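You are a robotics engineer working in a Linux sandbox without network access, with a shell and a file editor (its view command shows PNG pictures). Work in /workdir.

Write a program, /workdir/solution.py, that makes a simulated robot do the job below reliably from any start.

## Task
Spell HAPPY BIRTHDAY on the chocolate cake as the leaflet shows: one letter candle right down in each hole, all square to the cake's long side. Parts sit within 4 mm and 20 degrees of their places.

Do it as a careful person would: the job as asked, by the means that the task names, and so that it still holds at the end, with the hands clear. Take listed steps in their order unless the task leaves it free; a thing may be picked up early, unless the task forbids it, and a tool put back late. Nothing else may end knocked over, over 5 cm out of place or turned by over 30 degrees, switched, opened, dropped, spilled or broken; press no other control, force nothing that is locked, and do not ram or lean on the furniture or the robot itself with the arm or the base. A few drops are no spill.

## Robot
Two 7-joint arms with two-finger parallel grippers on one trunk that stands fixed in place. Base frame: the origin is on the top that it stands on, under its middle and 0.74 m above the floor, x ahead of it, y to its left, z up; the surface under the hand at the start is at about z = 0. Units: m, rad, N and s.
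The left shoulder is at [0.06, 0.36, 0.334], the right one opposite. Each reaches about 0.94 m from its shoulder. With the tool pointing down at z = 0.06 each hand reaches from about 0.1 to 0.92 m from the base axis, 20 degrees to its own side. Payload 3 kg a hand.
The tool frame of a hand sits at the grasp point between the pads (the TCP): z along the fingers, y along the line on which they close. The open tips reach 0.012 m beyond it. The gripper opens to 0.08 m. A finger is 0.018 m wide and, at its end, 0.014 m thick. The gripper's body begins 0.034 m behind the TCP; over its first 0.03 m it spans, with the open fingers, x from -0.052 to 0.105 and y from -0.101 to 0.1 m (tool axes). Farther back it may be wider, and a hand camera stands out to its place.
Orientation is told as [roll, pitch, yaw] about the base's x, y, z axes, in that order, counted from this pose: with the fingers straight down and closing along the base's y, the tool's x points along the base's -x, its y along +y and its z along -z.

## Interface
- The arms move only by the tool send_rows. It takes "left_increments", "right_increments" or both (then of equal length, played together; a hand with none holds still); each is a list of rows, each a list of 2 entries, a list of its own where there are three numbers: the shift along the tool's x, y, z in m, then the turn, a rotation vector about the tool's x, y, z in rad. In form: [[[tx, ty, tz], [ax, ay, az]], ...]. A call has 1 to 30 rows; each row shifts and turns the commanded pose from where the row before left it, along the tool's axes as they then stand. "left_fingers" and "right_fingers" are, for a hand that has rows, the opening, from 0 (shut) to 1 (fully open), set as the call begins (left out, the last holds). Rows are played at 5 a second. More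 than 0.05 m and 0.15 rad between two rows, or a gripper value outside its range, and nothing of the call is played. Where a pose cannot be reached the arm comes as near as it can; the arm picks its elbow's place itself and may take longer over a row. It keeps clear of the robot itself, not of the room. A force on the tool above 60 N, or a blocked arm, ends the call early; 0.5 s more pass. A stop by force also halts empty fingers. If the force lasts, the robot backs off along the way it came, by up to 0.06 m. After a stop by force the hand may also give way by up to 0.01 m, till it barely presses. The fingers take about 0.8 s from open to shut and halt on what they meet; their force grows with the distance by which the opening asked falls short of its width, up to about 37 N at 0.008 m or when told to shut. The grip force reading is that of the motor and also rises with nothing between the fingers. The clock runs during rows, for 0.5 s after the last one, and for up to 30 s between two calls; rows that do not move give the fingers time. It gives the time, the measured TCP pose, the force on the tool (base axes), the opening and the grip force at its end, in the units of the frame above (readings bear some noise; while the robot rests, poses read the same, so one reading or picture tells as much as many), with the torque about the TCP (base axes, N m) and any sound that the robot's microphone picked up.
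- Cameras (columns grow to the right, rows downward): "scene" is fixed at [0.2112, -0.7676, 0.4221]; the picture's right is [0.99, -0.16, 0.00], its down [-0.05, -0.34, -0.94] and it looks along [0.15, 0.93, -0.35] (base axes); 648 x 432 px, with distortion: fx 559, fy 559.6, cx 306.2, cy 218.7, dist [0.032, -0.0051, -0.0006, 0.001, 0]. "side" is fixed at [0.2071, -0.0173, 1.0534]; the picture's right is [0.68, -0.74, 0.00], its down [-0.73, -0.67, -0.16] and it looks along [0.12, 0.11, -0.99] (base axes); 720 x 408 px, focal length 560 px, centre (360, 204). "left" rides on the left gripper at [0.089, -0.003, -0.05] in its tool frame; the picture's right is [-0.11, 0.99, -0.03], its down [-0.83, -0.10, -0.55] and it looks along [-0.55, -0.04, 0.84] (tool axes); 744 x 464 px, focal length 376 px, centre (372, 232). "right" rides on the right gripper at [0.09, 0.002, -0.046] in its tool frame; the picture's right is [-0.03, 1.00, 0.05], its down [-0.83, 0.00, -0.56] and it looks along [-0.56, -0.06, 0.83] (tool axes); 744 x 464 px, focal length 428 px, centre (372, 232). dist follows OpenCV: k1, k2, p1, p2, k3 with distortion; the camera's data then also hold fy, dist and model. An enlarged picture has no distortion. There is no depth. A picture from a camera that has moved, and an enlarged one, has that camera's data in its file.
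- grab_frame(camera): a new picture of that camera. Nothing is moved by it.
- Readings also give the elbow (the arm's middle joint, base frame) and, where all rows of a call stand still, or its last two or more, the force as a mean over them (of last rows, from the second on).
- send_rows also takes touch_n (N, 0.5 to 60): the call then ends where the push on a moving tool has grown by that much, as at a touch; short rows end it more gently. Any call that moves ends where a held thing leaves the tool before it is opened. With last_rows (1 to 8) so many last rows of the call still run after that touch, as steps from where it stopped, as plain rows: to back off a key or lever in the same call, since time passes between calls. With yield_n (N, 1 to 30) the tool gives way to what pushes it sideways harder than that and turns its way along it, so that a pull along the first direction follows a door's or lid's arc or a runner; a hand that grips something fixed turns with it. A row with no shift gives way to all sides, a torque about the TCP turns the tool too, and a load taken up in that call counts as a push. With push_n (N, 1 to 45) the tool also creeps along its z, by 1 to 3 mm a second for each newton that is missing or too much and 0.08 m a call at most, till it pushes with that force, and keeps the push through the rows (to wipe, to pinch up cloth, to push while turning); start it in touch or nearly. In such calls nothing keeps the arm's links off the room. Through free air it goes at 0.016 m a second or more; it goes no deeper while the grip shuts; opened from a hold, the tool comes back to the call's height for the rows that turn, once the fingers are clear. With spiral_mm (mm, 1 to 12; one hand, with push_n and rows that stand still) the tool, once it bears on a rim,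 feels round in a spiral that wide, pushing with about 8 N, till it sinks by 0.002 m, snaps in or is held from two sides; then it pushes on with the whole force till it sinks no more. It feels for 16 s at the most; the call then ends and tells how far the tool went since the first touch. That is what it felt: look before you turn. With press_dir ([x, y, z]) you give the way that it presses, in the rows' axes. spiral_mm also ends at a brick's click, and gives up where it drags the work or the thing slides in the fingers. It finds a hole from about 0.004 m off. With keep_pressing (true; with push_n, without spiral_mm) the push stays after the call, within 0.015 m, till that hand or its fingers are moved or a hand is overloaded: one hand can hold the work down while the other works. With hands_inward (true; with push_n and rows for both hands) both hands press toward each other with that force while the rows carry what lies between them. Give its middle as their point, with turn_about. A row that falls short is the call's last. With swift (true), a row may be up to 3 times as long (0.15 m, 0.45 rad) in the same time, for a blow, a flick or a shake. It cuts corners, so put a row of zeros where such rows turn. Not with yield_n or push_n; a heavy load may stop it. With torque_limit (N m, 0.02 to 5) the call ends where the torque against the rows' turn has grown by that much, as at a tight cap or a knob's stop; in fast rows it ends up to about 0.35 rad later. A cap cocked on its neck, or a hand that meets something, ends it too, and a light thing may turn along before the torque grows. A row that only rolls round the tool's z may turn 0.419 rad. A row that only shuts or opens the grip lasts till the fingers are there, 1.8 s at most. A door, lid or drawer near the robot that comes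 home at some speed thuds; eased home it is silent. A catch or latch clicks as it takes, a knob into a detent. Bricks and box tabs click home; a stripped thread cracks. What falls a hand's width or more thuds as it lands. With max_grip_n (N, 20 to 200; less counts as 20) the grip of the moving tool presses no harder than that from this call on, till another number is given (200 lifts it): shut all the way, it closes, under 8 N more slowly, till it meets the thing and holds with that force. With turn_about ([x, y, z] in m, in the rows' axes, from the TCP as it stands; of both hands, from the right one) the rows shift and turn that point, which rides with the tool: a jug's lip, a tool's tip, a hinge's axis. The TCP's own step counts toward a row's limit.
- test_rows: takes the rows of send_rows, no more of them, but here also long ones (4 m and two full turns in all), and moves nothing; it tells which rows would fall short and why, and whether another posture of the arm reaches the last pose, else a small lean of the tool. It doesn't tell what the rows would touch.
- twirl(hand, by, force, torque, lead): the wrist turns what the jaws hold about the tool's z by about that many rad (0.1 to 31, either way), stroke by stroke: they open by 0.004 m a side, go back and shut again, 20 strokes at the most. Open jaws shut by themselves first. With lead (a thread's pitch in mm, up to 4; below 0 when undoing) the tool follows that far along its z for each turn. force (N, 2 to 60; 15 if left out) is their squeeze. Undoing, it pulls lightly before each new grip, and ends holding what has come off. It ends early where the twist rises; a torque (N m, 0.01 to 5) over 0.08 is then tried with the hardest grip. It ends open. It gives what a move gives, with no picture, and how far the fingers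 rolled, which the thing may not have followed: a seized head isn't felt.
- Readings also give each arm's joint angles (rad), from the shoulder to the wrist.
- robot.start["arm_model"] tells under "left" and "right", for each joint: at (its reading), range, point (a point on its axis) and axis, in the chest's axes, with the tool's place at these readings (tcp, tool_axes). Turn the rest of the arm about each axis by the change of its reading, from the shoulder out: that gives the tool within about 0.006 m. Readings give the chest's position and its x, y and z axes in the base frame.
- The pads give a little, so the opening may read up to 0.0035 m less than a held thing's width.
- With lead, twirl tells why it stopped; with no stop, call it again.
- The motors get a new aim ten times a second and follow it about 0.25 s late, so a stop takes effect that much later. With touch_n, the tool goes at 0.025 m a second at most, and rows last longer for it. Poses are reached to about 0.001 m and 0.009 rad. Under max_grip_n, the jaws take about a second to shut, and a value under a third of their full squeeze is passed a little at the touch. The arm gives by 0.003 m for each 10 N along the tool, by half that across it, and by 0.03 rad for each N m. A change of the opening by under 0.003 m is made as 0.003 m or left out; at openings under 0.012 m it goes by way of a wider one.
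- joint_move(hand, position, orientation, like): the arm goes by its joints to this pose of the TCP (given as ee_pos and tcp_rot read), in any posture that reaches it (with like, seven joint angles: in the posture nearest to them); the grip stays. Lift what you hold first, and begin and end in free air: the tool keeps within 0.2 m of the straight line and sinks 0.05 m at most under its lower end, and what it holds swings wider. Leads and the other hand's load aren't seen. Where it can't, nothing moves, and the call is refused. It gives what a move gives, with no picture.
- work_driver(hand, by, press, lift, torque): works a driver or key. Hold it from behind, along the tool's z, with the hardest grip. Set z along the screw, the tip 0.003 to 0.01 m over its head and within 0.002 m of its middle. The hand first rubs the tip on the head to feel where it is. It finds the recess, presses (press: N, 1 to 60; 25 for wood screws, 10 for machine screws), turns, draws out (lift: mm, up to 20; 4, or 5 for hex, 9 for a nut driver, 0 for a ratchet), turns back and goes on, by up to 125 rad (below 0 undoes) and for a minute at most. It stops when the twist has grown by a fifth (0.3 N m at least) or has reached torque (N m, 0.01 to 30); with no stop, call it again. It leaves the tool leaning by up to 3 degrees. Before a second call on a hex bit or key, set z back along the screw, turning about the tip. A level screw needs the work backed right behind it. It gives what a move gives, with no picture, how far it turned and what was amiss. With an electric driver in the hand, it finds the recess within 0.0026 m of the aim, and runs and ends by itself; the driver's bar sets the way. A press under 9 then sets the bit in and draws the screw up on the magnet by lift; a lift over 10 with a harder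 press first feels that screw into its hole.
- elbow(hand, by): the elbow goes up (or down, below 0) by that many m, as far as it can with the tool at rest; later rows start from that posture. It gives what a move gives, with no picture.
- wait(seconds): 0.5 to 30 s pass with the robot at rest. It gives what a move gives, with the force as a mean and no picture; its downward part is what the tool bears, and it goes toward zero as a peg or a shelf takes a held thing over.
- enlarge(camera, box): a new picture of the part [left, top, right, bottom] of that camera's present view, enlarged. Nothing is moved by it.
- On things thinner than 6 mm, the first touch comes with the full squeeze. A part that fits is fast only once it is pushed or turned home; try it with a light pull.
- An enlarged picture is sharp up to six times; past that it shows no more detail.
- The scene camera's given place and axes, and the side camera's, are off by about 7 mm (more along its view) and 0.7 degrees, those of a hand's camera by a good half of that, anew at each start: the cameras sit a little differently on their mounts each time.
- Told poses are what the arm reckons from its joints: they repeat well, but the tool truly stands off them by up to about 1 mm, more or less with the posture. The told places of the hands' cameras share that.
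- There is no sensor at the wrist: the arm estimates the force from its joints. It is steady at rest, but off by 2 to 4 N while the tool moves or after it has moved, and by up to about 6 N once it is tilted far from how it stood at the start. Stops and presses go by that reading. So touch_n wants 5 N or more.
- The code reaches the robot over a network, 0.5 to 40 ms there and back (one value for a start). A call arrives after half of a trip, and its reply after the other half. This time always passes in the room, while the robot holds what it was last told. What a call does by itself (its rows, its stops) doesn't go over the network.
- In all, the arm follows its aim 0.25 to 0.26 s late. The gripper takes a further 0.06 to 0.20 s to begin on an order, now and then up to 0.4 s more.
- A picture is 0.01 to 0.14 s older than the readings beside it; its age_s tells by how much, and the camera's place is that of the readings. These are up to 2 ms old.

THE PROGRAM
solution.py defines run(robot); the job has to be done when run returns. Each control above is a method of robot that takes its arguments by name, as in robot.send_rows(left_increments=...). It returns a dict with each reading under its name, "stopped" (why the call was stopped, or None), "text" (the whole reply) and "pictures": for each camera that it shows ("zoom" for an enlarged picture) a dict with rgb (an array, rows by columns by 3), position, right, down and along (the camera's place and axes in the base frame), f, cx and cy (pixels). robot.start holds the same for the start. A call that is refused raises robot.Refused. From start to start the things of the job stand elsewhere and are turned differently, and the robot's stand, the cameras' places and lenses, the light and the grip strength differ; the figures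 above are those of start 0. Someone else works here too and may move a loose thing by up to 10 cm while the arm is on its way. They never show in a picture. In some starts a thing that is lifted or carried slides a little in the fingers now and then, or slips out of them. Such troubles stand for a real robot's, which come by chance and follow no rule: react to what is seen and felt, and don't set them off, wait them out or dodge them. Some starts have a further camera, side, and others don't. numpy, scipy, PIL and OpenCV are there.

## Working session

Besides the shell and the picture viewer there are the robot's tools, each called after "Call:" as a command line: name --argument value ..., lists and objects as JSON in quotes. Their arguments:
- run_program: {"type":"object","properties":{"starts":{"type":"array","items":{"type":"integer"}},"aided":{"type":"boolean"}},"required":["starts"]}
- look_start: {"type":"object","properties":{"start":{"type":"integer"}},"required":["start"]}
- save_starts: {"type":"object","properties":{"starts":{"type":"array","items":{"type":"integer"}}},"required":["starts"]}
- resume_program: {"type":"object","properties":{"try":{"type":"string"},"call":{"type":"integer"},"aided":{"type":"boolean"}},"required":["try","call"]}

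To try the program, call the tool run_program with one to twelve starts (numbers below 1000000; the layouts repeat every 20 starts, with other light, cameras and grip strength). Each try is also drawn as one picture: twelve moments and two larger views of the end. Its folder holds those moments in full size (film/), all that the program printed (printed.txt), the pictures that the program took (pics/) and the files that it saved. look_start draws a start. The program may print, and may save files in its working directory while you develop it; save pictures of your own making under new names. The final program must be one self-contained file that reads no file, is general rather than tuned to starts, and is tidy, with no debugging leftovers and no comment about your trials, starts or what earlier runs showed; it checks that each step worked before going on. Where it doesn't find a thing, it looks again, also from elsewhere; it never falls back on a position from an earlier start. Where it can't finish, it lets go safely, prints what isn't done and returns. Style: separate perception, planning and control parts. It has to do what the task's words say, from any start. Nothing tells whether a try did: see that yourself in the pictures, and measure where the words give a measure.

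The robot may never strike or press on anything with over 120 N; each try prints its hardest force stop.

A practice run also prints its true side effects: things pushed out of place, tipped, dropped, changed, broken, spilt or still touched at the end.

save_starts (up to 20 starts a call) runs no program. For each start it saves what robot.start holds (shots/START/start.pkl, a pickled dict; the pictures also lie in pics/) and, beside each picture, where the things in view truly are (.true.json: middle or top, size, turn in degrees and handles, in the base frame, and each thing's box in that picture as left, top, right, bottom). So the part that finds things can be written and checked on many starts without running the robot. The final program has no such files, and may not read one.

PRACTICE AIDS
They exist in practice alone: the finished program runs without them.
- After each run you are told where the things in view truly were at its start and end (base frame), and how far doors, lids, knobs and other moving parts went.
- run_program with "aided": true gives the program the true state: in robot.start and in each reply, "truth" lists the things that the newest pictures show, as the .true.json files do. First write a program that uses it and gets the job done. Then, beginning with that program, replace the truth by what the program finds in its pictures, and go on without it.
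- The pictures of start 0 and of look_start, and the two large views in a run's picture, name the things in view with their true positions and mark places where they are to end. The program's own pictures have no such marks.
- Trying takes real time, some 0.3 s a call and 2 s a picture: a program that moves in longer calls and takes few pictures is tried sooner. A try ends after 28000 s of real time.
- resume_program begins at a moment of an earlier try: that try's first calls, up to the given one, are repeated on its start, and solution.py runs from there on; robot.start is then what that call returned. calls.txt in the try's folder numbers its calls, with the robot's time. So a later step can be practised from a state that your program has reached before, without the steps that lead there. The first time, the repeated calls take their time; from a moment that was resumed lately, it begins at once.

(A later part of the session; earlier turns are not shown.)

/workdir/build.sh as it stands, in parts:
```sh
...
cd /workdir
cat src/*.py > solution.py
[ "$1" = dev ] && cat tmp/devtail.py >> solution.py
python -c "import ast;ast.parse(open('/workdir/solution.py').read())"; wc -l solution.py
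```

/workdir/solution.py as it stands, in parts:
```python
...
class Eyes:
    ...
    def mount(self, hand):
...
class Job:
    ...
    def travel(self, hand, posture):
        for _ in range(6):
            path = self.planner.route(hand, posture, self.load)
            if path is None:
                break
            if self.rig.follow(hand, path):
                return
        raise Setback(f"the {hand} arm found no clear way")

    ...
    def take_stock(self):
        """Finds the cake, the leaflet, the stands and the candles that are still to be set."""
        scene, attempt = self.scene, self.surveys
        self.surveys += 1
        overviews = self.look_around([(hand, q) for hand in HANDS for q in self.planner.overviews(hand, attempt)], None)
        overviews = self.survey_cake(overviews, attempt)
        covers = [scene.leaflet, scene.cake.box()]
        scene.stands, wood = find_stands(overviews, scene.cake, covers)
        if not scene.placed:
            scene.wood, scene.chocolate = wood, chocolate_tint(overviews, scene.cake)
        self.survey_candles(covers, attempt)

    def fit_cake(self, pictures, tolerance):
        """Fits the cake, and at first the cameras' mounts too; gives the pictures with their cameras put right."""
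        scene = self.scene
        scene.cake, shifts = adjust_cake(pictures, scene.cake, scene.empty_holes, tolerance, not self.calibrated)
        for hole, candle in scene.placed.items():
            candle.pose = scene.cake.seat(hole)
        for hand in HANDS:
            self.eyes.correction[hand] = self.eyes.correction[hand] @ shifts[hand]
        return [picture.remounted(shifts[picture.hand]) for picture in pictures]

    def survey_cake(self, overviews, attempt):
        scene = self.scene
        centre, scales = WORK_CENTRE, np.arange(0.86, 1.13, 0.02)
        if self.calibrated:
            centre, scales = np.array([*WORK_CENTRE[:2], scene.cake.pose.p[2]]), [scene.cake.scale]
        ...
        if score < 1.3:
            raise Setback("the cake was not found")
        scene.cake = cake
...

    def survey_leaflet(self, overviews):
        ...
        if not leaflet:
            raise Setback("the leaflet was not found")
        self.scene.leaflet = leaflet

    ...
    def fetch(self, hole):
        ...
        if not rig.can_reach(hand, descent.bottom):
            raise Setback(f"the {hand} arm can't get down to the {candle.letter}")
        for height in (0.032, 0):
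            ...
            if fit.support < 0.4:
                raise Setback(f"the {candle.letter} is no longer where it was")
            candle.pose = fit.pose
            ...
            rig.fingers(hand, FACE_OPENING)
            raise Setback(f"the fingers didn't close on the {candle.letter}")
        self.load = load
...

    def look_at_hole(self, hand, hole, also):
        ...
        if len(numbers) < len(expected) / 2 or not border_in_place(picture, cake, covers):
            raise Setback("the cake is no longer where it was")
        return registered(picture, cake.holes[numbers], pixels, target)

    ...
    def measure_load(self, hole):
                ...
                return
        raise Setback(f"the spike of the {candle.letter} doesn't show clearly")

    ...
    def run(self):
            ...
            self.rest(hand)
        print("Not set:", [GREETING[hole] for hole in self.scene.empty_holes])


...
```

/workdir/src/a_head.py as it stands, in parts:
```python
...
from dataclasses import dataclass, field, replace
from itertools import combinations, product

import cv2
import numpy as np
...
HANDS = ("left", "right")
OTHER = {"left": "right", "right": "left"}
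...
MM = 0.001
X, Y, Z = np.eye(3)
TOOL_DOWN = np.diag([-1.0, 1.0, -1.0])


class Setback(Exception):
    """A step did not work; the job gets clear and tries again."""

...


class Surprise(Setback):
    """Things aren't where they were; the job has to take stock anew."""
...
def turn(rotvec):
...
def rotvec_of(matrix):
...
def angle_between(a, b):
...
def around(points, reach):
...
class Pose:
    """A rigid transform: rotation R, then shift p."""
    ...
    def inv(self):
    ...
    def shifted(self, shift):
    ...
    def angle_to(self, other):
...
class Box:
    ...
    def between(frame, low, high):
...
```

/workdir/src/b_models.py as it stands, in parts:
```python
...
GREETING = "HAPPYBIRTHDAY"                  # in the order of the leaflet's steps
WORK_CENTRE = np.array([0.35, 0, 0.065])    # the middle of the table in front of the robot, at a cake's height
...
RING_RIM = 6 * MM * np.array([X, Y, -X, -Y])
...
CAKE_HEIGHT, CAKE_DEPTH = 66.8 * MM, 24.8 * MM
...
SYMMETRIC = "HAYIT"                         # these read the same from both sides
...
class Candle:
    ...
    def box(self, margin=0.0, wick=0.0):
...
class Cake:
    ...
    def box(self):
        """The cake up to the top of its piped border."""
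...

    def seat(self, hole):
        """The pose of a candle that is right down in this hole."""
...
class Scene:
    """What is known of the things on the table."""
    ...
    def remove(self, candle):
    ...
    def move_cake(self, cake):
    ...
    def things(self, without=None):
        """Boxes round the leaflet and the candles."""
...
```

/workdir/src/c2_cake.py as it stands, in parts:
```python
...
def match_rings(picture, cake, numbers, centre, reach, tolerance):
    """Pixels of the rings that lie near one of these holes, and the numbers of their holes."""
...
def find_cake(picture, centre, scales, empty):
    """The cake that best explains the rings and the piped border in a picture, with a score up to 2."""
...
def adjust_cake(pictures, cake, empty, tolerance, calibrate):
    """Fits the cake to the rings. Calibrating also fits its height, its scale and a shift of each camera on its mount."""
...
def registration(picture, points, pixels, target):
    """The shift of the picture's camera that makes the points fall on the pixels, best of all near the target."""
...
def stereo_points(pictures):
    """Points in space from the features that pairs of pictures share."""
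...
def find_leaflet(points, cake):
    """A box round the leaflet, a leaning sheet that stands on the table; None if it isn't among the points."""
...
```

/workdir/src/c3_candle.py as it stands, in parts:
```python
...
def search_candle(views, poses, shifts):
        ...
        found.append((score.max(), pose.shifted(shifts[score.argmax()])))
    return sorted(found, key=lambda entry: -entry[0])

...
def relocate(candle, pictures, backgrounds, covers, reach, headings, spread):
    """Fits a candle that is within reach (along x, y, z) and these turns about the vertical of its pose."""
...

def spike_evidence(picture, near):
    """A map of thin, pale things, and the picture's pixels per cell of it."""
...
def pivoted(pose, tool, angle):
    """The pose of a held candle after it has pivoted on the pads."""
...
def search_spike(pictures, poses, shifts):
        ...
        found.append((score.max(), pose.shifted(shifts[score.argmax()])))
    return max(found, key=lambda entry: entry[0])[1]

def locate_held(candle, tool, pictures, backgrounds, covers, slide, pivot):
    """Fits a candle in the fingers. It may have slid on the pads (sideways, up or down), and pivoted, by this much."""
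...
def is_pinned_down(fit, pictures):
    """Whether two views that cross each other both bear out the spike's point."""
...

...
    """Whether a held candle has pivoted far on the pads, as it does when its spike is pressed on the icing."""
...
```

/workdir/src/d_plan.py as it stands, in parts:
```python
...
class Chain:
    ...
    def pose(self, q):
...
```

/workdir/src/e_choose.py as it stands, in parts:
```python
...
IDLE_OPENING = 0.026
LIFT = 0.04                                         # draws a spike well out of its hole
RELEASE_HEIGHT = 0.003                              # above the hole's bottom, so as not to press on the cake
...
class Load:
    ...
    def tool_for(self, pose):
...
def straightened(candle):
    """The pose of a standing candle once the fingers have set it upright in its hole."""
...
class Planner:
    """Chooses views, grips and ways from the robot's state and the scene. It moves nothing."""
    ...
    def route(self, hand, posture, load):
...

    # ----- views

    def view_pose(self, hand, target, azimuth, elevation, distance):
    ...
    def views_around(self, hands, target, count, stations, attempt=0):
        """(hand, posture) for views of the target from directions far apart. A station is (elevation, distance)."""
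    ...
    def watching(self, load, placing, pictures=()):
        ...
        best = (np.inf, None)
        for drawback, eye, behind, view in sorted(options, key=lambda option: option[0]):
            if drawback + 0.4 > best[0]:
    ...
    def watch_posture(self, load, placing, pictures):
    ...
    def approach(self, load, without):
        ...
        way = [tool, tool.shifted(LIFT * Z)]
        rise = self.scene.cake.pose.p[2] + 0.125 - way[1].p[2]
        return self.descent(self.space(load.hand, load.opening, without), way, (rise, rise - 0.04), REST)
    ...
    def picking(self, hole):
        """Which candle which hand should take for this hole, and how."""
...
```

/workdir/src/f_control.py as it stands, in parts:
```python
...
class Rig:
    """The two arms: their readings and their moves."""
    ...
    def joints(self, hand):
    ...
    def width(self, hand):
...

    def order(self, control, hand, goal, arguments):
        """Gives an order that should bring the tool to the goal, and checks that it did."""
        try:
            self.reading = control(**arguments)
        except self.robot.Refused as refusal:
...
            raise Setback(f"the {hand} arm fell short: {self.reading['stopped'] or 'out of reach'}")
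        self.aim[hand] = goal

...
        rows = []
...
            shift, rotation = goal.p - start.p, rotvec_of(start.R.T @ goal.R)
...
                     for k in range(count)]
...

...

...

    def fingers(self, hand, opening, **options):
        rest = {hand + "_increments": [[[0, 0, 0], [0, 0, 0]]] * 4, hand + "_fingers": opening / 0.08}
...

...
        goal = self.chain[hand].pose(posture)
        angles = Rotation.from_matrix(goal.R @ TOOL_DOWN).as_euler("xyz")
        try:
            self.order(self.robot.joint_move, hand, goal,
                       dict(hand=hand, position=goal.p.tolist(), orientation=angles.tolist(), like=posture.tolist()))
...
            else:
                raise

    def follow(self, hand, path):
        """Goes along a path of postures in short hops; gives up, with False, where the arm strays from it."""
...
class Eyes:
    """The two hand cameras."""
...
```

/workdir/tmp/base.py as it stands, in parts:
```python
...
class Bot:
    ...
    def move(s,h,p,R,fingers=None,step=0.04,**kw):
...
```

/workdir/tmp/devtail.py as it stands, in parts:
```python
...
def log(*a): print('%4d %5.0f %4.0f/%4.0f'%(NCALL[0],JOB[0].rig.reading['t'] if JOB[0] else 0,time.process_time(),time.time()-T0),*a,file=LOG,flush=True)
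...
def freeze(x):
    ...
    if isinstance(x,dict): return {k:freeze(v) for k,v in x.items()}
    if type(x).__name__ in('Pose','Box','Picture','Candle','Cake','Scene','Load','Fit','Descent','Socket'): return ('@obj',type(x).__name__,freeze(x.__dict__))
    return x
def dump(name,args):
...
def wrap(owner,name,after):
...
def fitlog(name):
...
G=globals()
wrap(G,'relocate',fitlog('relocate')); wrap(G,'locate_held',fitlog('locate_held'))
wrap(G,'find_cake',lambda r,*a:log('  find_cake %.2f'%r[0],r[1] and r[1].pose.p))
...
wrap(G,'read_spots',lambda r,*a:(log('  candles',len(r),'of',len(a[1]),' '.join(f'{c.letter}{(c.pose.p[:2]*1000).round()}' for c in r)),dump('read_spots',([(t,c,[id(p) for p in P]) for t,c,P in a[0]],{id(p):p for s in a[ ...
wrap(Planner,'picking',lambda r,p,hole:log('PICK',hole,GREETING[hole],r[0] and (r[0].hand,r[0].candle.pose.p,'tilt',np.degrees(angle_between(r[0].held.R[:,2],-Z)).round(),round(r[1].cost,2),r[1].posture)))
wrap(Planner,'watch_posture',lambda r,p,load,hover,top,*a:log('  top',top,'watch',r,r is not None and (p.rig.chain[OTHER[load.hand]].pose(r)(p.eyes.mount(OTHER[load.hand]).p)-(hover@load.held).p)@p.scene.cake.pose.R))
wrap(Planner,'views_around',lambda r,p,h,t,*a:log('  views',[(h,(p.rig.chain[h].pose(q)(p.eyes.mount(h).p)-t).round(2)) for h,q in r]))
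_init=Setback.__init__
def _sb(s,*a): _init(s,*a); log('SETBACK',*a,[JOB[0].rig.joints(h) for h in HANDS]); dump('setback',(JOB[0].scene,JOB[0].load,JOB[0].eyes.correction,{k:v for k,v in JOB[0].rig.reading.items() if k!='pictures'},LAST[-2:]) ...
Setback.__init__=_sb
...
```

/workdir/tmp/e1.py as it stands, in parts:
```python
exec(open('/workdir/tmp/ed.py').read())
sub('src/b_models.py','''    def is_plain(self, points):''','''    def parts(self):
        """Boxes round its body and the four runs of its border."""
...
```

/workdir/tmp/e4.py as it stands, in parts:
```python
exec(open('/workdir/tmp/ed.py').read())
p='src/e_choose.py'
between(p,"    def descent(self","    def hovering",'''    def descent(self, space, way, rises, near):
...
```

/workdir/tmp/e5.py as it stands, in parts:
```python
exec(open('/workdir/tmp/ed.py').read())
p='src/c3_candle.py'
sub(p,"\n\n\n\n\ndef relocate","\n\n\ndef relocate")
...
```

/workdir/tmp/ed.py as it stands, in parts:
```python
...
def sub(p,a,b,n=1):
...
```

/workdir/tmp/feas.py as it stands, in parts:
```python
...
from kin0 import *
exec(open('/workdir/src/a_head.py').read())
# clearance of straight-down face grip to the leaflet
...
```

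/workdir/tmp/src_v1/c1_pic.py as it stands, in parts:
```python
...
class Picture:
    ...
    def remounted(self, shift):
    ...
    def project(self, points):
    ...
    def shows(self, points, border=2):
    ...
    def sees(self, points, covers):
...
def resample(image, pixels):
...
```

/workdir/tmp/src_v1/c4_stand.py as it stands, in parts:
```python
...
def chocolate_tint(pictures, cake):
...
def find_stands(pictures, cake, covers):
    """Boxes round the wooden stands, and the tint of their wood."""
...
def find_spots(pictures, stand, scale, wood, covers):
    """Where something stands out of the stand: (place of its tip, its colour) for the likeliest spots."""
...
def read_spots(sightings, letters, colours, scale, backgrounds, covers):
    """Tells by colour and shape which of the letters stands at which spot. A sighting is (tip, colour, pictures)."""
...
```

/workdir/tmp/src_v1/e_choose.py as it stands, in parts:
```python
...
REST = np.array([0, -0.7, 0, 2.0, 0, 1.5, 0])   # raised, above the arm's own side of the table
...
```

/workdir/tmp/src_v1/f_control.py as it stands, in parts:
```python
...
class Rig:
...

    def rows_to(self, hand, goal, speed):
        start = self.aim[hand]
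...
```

```bash
cd /workdir && cat > tmp/e6.py <<'EOF'
exec(open('/workdir/tmp/ed.py').read())
between('src/c3_candle.py',"def has_keeled_over(",None,'''def has_keeled_over(candle, tool, picture):
    """Whether a held candle has pivoted far on the pads, as it does when its spike is pressed on the icing."""
    thin, shrink = spike_evidence(picture, candle.pose.p)
    angles = np.arange(-0.81, 0.82, 0.03)
    shanks = np.array([pivoted(candle.pose, tool, angle)(np.outer(np.arange(10, 28, 2), MM * Z)) for angle in angles])
    score = np.percentile(resample(thin, (picture.project(shanks) + 0.5) / shrink - 0.5), 30, axis=1)
    return score[np.abs(angles) > 0.3].max() > score[np.abs(angles) < 0.2].max() + 0.45


''')
p='src/f_control.py'
between(p,"    def order(self","    def rows_to",'''    def order(self, control, hand, goal, arguments):
        """Gives an order that should bring the tool to the goal, and checks that it did."""
        try:
            self.reading = control(**arguments)
        except self.robot.Refused as refusal:
            raise Refusal(f"the {hand} arm refused a move: {refusal}")
        tool = self.tool(hand)
        if self.reading["stopped"] or np.linalg.norm(goal.p - tool.p) > 4 * MM or goal.angle_to(tool) > 0.04:
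            self.aim[hand] = tool
            raise Setback(f"the {hand} arm fell short: {self.reading['stopped'] or 'out of reach'}")
        self.aim[hand] = goal

''')
between(p,"    def rows_to","    def fingers",'''    def rows_through(self, hand, goals, speed):
        rows = []
        for start, goal in zip([self.aim[hand], *goals], goals):
            shift, rotation = goal.p - start.p, rotvec_of(start.R.T @ goal.R)
            count = np.ceil(max(5 * np.linalg.norm(shift) / speed, np.linalg.norm(rotation) / 0.06))
            count = int(np.clip(count, 1, 30 // len(goals)))
            rows += [[((start.R @ turn(rotation * k / count)).T @ shift / count).tolist(), (rotation / count).tolist()]
                     for k in range(count)]
        return {hand + "_increments": rows}

    def can_reach(self, hand, *goals):
        return "every row is in reach" in self.robot.test_rows(**self.rows_through(hand, goals, 0.06))["text"]

    def line(self, hand, *goals, speed=0.08, **options):
        self.order(self.robot.send_rows, hand, goals[-1], {**self.rows_through(hand, goals, speed), **options})

''')
between(p,"    def hop(self","    def follow",'''    def hop(self, hand, posture, halvings=1):
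        """A short move by the joints. If the robot refuses it, it is made in halves, and then in a straight line."""
        goal = self.chain[hand].pose(posture)
        angles = Rotation.from_matrix(goal.R @ TOOL_DOWN).as_euler("xyz")
        try:
            self.order(self.robot.joint_move, hand, goal,
                       dict(hand=hand, position=goal.p.tolist(), orientation=angles.tolist(), like=posture.tolist()))
        except Refusal:
            if halvings:
                for stage in ((self.joints(hand) + posture) / 2, posture):
                    self.hop(hand, stage, halvings - 1)
            elif self.can_reach(hand, goal):
                self.line(hand, goal)
            else:
                raise

''')
sub('src/a_head.py','class Surprise(Setback):','''class Refusal(Setback):
    """The robot would not make a move."""


class Surprise(Setback):''')
EOF
python tmp/e6.py; cat > src/g_job.py <<'EOF'
# ======================================================================================
# The job
# ======================================================================================

GRIP_FORCE = 20
ATTEMPTS, PATIENCE = 8, 24      # how many attempts a letter gets, and how many setbacks the whole job takes
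CAKE_STATIONS = ((62, 0.26), (70, 0.32))
CANDLE_STATIONS = ((58, 0.3), (58, 0.4), (45, 0.5))


class Job:
    def __init__(self, robot):
        self.rig = Rig(robot)
        self.eyes = Eyes(self.rig)
        self.scene = Scene()
        self.planner = Planner(self.rig, self.eyes, self.scene)
        self.load = None
        self.trim = {hand: Pose() for hand in HANDS}    # how the rings last set each camera right
        self.calibrated = self.up_to_date = self.clear = False
        self.surveys = self.setbacks = 0

    # ----- getting about

    def holds(self, hand):
        return bool(self.load) and self.load.hand == hand

    def travel(self, hand, posture):
        for _ in range(6):
            path = self.planner.route(hand, posture, self.load)
            if path is None:
                break
            if self.rig.follow(hand, path):
                return
        raise Refusal(f"the {hand} arm found no clear way")

    def rest(self, hand):
        if np.linalg.norm(self.rig.tool(hand).p - self.rig.chain[hand].pose(REST).p) > 0.01:
            try:
                self.travel(hand, REST)
            except Refusal:
                for each in (OTHER[hand], hand):
                    self.travel(each, REST)

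    def go_alone(self, hand, posture):
        self.rest(OTHER[hand])
        self.travel(hand, posture)

    def get_clear(self):
        """Opens the fingers that hold nothing, and draws both hands up into free air."""
        rig = self.rig
        for hand in sorted(HANDS, key=lambda each: -rig.aim[each].p[2]):
            if not self.holds(hand) and not IDLE_OPENING - MM < rig.width(hand) < 0.06:
                rig.fingers(hand, IDLE_OPENING)
            way = next((way for way in self.planner.ways_up(hand) if rig.can_reach(hand, *way)), None)
            if way:
                rig.line(hand, *way, speed=0.04)
        self.clear = True

    def look(self, hand, at=None):
        return self.eyes.look(hand, self.scene.backgrounds if self.scene.stands else (), at)

    def look_from(self, views, at=None):
        pictures = []
        for hand, posture in views:
            self.go_alone(hand, posture)
            pictures.append(self.look(hand, at))
        if len(pictures) < 2:
            raise Setback("too few views were within reach")
        return pictures

    def look_around(self, points):
        """Close pictures of these points, from three sides."""
        free = [hand for hand in HANDS if not self.holds(hand)]
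        for hands in (free, HANDS):
            views = self.planner.views_around(hands, points.mean(0), 3, CANDLE_STATIONS, self.setbacks)
            if len(views) == 3:
                break
        return self.look_from(views, points)

    def look_at_hole(self, hand, hole, also):
        """A picture of the hole and these points, with its camera set right by the rings that it shows."""
        scene, cake = self.scene, self.scene.cake
        target = cake.holes[hole]
        picture = self.look(hand, np.vstack([around(target, 0.03), also]))
        covers = scene.things() + [self.carried().box(2 * MM)]
        expected = [number for number in scene.empty_holes if np.linalg.norm(cake.holes[number] - target) < 0.07
                    and picture.sees(cake.holes[number] + 1.3 * RING_RIM, covers).all()]
        pixels, numbers = match_rings(picture, cake, scene.empty_holes, target, 0.08, 3.5 * MM)
        self.trim[hand] = registration(picture, cake.holes[numbers], pixels, target)
        return picture.remounted(self.trim[hand]), len(numbers), len(expected)

    # ----- taking stock

    def take_stock(self):
        """Finds the cake, the leaflet, the stands and the candles that are still to be set."""
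        scene, attempt = self.scene, self.surveys
        self.surveys += 1
        overviews = self.look_from([(hand, q) for hand in HANDS for q in self.planner.overviews(hand, attempt)])
        overviews = self.survey_cake(overviews, attempt)
        covers = [scene.leaflet, scene.cake.box()]
        scene.stands, wood = find_stands(overviews, scene.cake, covers)
        if not scene.on_cake:
            scene.wood, scene.chocolate = wood, chocolate_tint(overviews, scene.cake)
        self.survey_candles(covers)
        self.up_to_date = True

    def fit_cake(self, pictures, cake, tolerance):
        """Fits the cake, and at first the cameras' mounts too; gives the pictures with their cameras put right."""
        cake, shifts = adjust_cake(pictures, cake, self.scene.empty_holes, tolerance, not self.calibrated)
        self.scene.move_cake(cake)
        for hand in HANDS:
            self.eyes.correction[hand] = self.eyes.correction[hand] @ shifts[hand]
        return [picture.remounted(shifts[picture.hand]) for picture in pictures]

    def survey_cake(self, overviews, attempt):
        scene = self.scene
        centre, scales = WORK_CENTRE, np.arange(0.86, 1.13, 0.02)
        if self.calibrated:
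            centre, scales = np.array([*WORK_CENTRE[:2], scene.cake.pose.p[2]]), [scene.cake.scale]
        score, cake = max((find_cake(picture, centre, scales, scene.empty_holes) for picture in overviews), key=first)
        if score < 1.3:
            raise Surprise("the cake was not found")
        overviews = self.fit_cake(overviews, cake, 14 * MM)
        self.survey_leaflet(overviews)
        if not self.calibrated:
            views = [view for hand in HANDS[::-1] for view in self.planner.views_around([hand], cake.pose.p, 3, CAKE_STATIONS, attempt)]
            overviews = self.fit_cake(overviews + self.look_from(views), scene.cake, 10 * MM)[:len(overviews)]
            self.survey_leaflet(overviews)
            self.calibrated = True
        return overviews

    def survey_leaflet(self, overviews):
        leaflet = find_leaflet(stereo_points(overviews), self.scene.cake)
        if not leaflet:
            raise Surprise("the leaflet was not found")
        self.scene.leaflet = leaflet

    def missing_letters(self):
        known = [*self.scene.off_cake, *self.scene.on_cake.values()] + ([self.load.candle] if self.load else [])
        return list((Counter(GREETING) - Counter(candle.letter for candle in known)).elements())

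    def survey_candles(self, covers):
        scene, scale, sightings = self.scene, self.scene.cake.scale, []
        for stand in scene.stands:
            pictures = self.look_around(stand.pose(np.array(list(product((-1, 1), repeat=3))) * stand.half) + 0.03 * Z)
            sightings += [(*spot, pictures) for spot in find_spots(pictures, stand, scale, scene.wood, covers)]
        scene.off_cake = []
        scene.off_cake = read_spots(sightings, self.missing_letters(), scene.colours, scale, scene.backgrounds, covers)
        if len(scene.off_cake) == len(GREETING):
            scene.colours = {candle.letter: candle.colour for candle in scene.off_cake}

    # ----- taking a candle

    def fetch(self, hole):
        """Takes a candle for this hole."""
        rig, scene, load = self.rig, self.scene, self.planner.picking(hole)
        hand, candle = load.hand, load.candle
        self.go_alone(hand, load.source.posture)
        top = rig.aim[hand]
        if abs(rig.width(hand) - load.opening) > 3 * MM:
            rig.fingers(hand, load.opening)
        if not rig.can_reach(hand, load.source.bottom.shifted(LIFT * Z), load.source.bottom):
            raise Setback(f"the {hand} arm can't get down to the {candle.letter}")
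        for height, care in ((LIFT, {}), (0, {"touch_n": 9})):
            picture = self.look(hand, around(candle.middle, 0.04))
            fit = confirm_place(candle, picture, scene.backgrounds, scene.things(candle))
            if fit.support < 0.4:
                raise Surprise(f"the {candle.letter} is no longer where it was")
            candle.pose = fit.pose
            rig.line(hand, load.tool_for(straightened(candle)).shifted(height * Z), **care)
        rig.fingers(hand, 0, max_grip_n=GRIP_FORCE)
        if abs(rig.width(hand) - load.width + MM) > 3 * MM:
            rig.fingers(hand, load.opening)
            raise Setback(f"the fingers didn't close on the {candle.letter}")
        self.load = load
        scene.remove(candle)
        rig.line(hand, rig.aim[hand].shifted(LIFT * Z), speed=0.025)
        rig.line(hand, top)

    def carried(self):
        if self.rig.width(self.load.hand) < self.load.width / 2:
            raise Surprise(f"the {self.load.candle.letter} has slipped out")
        return replace(self.load.candle, pose=self.rig.tool(self.load.hand) @ self.load.held)

    def let_go(self):
        load, self.load = self.load, None
        self.rig.fingers(load.hand, load.opening)

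    # ----- setting it

    def check_slide(self, hole):
        """Sees, with the holding hand's camera, whether the candle has slid down and the cake is still in place."""
        load, tool, candle = self.load, self.rig.tool(self.load.hand), self.carried()
        picture, rings, expected = self.look_at_hole(load.hand, hole, around([candle.pose.p, candle.middle], 0.04))
        if rings < expected / 2 - 1:
            raise Surprise("the cake is no longer where it was")
        fit = locate_held(candle, tool, [picture], self.scene.backgrounds, self.scene.things(), (0, 22 * MM), 0)
        slide = candle.pose.p[2] - fit.pose.p[2]
        if fit.support + fit.spike_support[0] > 0.8 and slide > 4 * MM:
            load.held = tool.inv() @ candle.pose.shifted(-slide * Z)

    def measure_load(self, placing):
        """Measures how the hovering candle sits in the fingers. The free hand takes further views while it's unclear."""
        load, tool, candle = self.load, self.rig.tool(self.load.hand), self.carried()
        region = around([candle.pose.p, candle.middle], 0.035)
        sights = [self.look_at_hole(load.hand, placing.hole, region)]
        for extra in range(4):
            if extra:
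                self.travel(OTHER[load.hand], self.planner.watch_posture(load, placing, telling))
            sights.append(self.look_at_hole(OTHER[load.hand], placing.hole, region))
            pictures, rings, expected = zip(*sights)
            if sum(rings) < max(1, sum(expected) / 3) and extra:
                raise Surprise("the cake is no longer where it was")
            for slide, pivot in ((6 * MM, 0.2), (14 * MM, 1.0)):
                fit = locate_held(candle, tool, pictures, self.scene.backgrounds, self.scene.things(), (slide, slide), pivot)
                if is_pinned_down(fit, pictures) and sum(rings) >= max(1, sum(expected) / 3):
                    load.held = tool.inv() @ fit.pose
                    return
            telling = [picture for picture, support in zip(pictures, fit.spike_support) if support > 0.6]
        raise Setback(f"the spike of the {candle.letter} doesn't show clearly")

    def line_up(self, placing):
        """Brings the candle to hang upright beside its hole."""
        load = self.load
        for _ in range(3):
            self.rig.line(load.hand, load.tool_for(placing.hover), touch_n=7)
            self.measure_load(placing)
            turned = self.carried().pose.angle_to(placing.hover)
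            if turned > np.radians(10):
                raise Setback(f"the {load.candle.letter} has turned in the fingers")
            if turned < np.radians(4):
                return

    def insert(self, placing):
        """Leads the spike along its row, across to its hole, and down."""
        rig, load, seat = self.rig, self.load, placing.seat
        hand, depth, row = load.hand, CAKE_DEPTH * self.scene.cake.scale, self.scene.cake.pose.R[:, 0]
        way = [placing.hover.shifted(row * (row @ (seat.p - placing.hover.p))), seat.shifted((depth + 8 * MM) * Z)]
        if not rig.can_reach(hand, *map(load.tool_for, way + [seat.shifted(RELEASE_HEIGHT * Z)])):
            raise Setback(f"the {hand} arm can't get down to the hole")
        rig.line(hand, *map(load.tool_for, way), speed=0.04)

        def lower(height, speed, touch):
            place = seat.p + height * Z - rig.tool(hand).R @ load.held.p
            rig.line(hand, Pose(place, rig.aim[hand].R), speed=speed, touch_n=touch)

        lower(depth + 2.5 * MM, 0.015, 6)
        lower(depth - 6 * MM, 0.006, 6)
        if has_keeled_over(self.carried(), rig.tool(hand), self.look(OTHER[hand], around(way[1].p, 0.035))):
            raise Setback(f"the {load.candle.letter} missed its hole")
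        try:
            lower(RELEASE_HEIGHT, 0.015, 8)
        except Setback:
            if self.carried().pose.p[2] > seat.p[2] + 0.6 * depth:
                raise

    def plant(self, hole):
        """Sets the carried candle in its hole, or in a spare one if it has to be gripped anew."""
        rig, load, hand = self.rig, self.load, self.load.hand
        placing = self.planner.placing(load, hole, rig.joints(hand))
        if not np.isfinite(placing.cost):
            raise Setback(f"the {hand} arm can't reach a hole with the {load.candle.letter}")
        self.go_alone(hand, placing.posture)
        top = rig.aim[hand]
        self.travel(OTHER[hand], self.planner.watch_posture(load, replace(placing, posture=rig.joints(hand)), ()))
        self.check_slide(placing.hole)
        self.line_up(placing)
        self.insert(placing)
        self.scene.on_cake[placing.hole] = candle = replace(load.candle, pose=placing.seat)
        self.let_go()
        rig.line(hand, rig.aim[hand].shifted((top.p[2] - rig.aim[hand].p[2]) * Z))
        self.inspect(placing.hole, [self.look(each, around(candle.middle, 0.045)).remounted(self.trim[each]) for each in HANDS])

    def inspect(self, hole, pictures):
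        """Sees how the candle in this hole sits; where that isn't right, it takes a closer look."""
        scene, candle = self.scene, self.scene.on_cake[hole]
        own = candle.letter == GREETING[hole]
        scene.done.discard(hole)
        for closer in (False, True):
            if closer:
                pictures = self.look_around(around(candle.middle, 0.05))
            fit = locate_seated(candle, pictures, scene.backgrounds, scene.things(candle))
            if fit.support > 0.5 and scene.cake.holds_well(hole, replace(candle, pose=fit.pose), square=own):
                scene.done |= {hole} if own else set()
                return
        if fit.support < 0.4:
            scene.remove(candle)
            raise Surprise(f"the {candle.letter} isn't in its hole")
        candle.pose = fit.pose

    def put_back(self):
        """Returns a candle that can't be set to where it was taken from."""
        load, bottom = self.load, self.load.tool_for(straightened(self.load.candle))
        self.go_alone(load.hand, load.source.posture)
        self.rig.line(load.hand, bottom.shifted(LIFT * Z), touch_n=7)
        try:
            self.rig.line(load.hand, bottom.shifted(MM * Z), speed=0.015, touch_n=7)
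        finally:
            self.let_go()
            self.clear = self.up_to_date = False

    # ----- the whole

    def attempt(self, step, *arguments):
        """Takes a step with the hands in free air, and notes what a setback leaves to be put right."""
        try:
            if not self.clear:
                self.get_clear()
            step(*arguments)
            return True
        except Setback as setback:
            print(f"Setback: {setback}")
            self.setbacks += 1
            lost = self.load and self.rig.width(self.load.hand) < self.load.width / 2
            self.load = None if lost else self.load
            self.up_to_date &= not (lost or isinstance(setback, Surprise))
            self.clear = False
            return False

    def transfer(self, hole):
        if not self.up_to_date:
            self.take_stock()
        if not self.load:
            self.fetch(hole)
        self.plant(hole)

    def set_letter(self, hole):
        self.planner.tried.clear()
        for count in range(ATTEMPTS):
            if hole in self.scene.done or self.setbacks >= PATIENCE:
                break
            self.up_to_date &= count != ATTEMPTS // 2
            self.attempt(self.transfer, hole)
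        for _ in range(3):
            if self.load:
                self.attempt(self.put_back)

    def review(self):
        pictures = self.look_around(around(self.scene.cake.holes + 0.02 * Z, 0.03))
        for hole in sorted(self.scene.done):
            self.inspect(hole, pictures)

    def run(self):
        holes = range(len(GREETING))
        for _ in range(2):
            for hole in holes:
                self.set_letter(hole)
            if self.scene.done and self.attempt(self.review) and len(self.scene.done) == len(holes):
                break
        for hand, _ in product(HANDS, range(2)):
            self.attempt(self.rest, hand)
        undone = [f"{GREETING[hole]} (place {hole + 1})" for hole in holes if hole not in self.scene.done]
        print("Not set: " + ", ".join(undone) if undone else "HAPPY BIRTHDAY stands on the cake.")


def run(robot):
    Job(robot).run()
EOF
```

```text
(no output)
```

```bash
cd /workdir && cat > tmp/e7.py <<'EOF'
exec(open('/workdir/tmp/ed.py').read())
import glob
sub('src/a_head.py',"from itertools import combinations, product\n","from itertools import combinations, product\nfrom operator import itemgetter\n")
sub('src/a_head.py',"TOOL_DOWN = np.diag([-1.0, 1.0, -1.0])\n","TOOL_DOWN = np.diag([-1.0, 1.0, -1.0])\nfirst = itemgetter(0)\n")
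for f in glob.glob('src/*.py'):
    s=open(f).read(); s=s.replace("key=lambda entry: entry[0]","key=first").replace("key=lambda option: option[0]","key=first").replace("key=lambda entry: -entry[0]","key=first, reverse=True"); open(f,'w').write(s)
sub('src/c3_candle.py',"def spike_evidence(",'''def confirm_place(candle, picture, backgrounds, covers):
    """Fits a candle that is about to be taken, at its known height."""
    vertical = np.abs(candle.pose.R[2]) > 0.7
    spread = np.r_[np.where(vertical, 0.0003, 0.005), np.where(vertical, 0.1, 0.005)]
    return relocate(candle, [picture], backgrounds, covers, (5 * MM, 5 * MM, 0), (0,), spread)


def locate_seated(candle, pictures, backgrounds, covers):
    """Fits a candle that was set in a hole, where it may have stuck or turned."""
    spread = (0.003, 0.003, 0.01, 0.04, 0.04, 0.5)
    near, far = (relocate(candle, pictures, backgrounds, covers, np.array([3, 3, height]) * MM, headings, spread)
                 for height, headings in ((2, (0,)), (12, range(-40, 41, 10))))
    return far if far.support > near.support + 0.05 else near


def spike_evidence(''')
sub('src/b_models.py','''    def seat(self, hole):''','''    def reads_right(self, hole, candle):
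        """Whether this is the hole's letter, square to the long side and facing the reader."""
        facing = candle.pose.R[:, 0] @ self.pose.R[:, 0]
        return candle.letter == GREETING[hole] and (abs(facing) if candle.letter in SYMMETRIC else facing) > 0.99

    def seat(self, hole):''')
sub('src/e_choose.py','''    # ----- views
''','''    def ways_up(self, hand):
        """Ways from the tool's pose into free air, the best first; none if it is there."""
        aim = self.rig.aim[hand]
        rise = (self.scene.cake.pose.p[2] + FREE_HEIGHT if self.scene.leaflet else 0.36) - aim.p[2]
        return [[aim.shifted(min(LIFT, share * rise) * Z), aim.shifted(share * rise * Z + ahead * X)]
                for share, ahead in ((1, 0), (1, 0.03), (0.7, 0), (0.45, 0), (0.25, 0)) if rise > 0.01]

    # ----- views
''')
sub('src/e_choose.py',"self.scene.cake.pose.p[2] + 0.125 - way","self.scene.cake.pose.p[2] + FREE_HEIGHT - way")
sub('src/e_choose.py',"LIFT = 0.04 ","FREE_HEIGHT = 0.125                                 # of the tool above the cake, where a move by the joints may begin\nLIFT = 0.04 ")
p='src/g_job.py'
sub(p,"        own = candle.letter == GREETING[hole]\n","")
between(p,"            if fit.support > 0.5 and scene.cake.holds_well","        if fit.support < 0.4:\n            scene.remove",'''            if fit.support > 0.5 and abs(fit.pose.p[2] - candle.pose.p[2]) < 2.5 * MM and fit.pose.angle_to(candle.pose) < np.radians(12):
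                if scene.cake.reads_right(hole, candle):
                    scene.done.add(hole)
                return
''')
between(p,"        sights = [self.look_at_hole(load.hand","    def line_up",'''        sights, telling = [self.look_at_hole(load.hand, placing.hole, region)], []
        for extra in range(4):
            if extra:
                self.travel(OTHER[load.hand], self.planner.watch_posture(load, placing, telling))
            sights.append(self.look_at_hole(OTHER[load.hand], placing.hole, region))
            pictures, rings, expected = zip(*sights)
            in_place = sum(rings) >= max(1, sum(expected) / 3)
            if extra and not in_place:
                raise Surprise("the cake is no longer where it was")
            for slide, pivot in ((6 * MM, 0.2), (14 * MM, 1.0)):
                fit = locate_held(candle, tool, pictures, self.scene.backgrounds, self.scene.things(), (slide, slide), pivot)
                if in_place and is_pinned_down(fit, pictures):
                    load.held = tool.inv() @ fit.pose
                    return
            telling = [picture for picture, support in zip(pictures, fit.spike_support) if support > 0.6]
        raise Setback(f"the spike of the {candle.letter} doesn't show clearly")

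''')
sub(p,"""        top = rig.aim[hand]
        self.travel(OTHER[hand], self.planner.watch_posture(load, replace(placing, posture=rig.joints(hand)), ()))""","""        top, placing.posture = rig.aim[hand], rig.joints(hand)
        self.travel(OTHER[hand], self.planner.watch_posture(load, placing, ()))""")
p='tmp/devtail.py'
between(p,"wrap(Planner,'picking'","wrap(Planner,'views_around'",'''wrap(Planner,'picking',lambda r,p,hole:log('PICK',hole,GREETING[hole],r.hand,r.candle.pose.p,'w %.0f'%(r.width*1000),'tilt',np.degrees(angle_between(r.held.R[:,2],-Z)).round(),round(r.source.cost,2),r.source.posture))
wrap(Planner,'watch_posture',lambda r,p,load,pl,*a:log('  hole',pl.hole,pl.own_view,'top',pl.posture,'watch',r,(p.rig.chain[OTHER[load.hand]].pose(r)(p.eyes.mount(OTHER[load.hand]).p)-pl.hover.p)@p.scene.cake.pose.R))
wrap(Job,'look_at_hole',lambda r,j,h,*a:log('    rings',h,r[1],'of',r[2],(j.trim[h].p*1000).round(1),(rotvec_of(j.trim[h].R)*1000).round(1)))
wrap(G,'has_keeled_over',lambda r,*a:r and dump('keel',a))
''')
sub(p,"'Descent','Socket'","'Descent','Placing'")
sub(p,"wrap(G,'relocate',fitlog('relocate'));","wrap(G,'confirm_place',fitlog('confirm')); wrap(G,'locate_seated',fitlog('seated'));")
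sub(p,"log('SETBACK',*a,","log('SETBACK',type(s).__name__,*a,")
EOF
python tmp/e7.py; ./build.sh dev; python -m pyflakes solution.py 2>/dev/null | head; grep -n "INSIDE_BORDER\|registered" src/*.py | cut -c1-120
```

```text
1995 solution.py
src/b_models.py:12:BORDER, INSIDE_BORDER = (np.array([(t, side * (75.6 - inset), 0) for t in range(-110, 111, 20) for si
src/b_models.py:164:        inside = (np.abs(self.pose.local(points)) < INSIDE_BORDER.max(0) * self.scale)[:, :2].all(1)
src/c2_cake.py:60:        border, inside = (light_at(origins[:, None] + headings[:, None] * flat(line)) for line in (BOR
```

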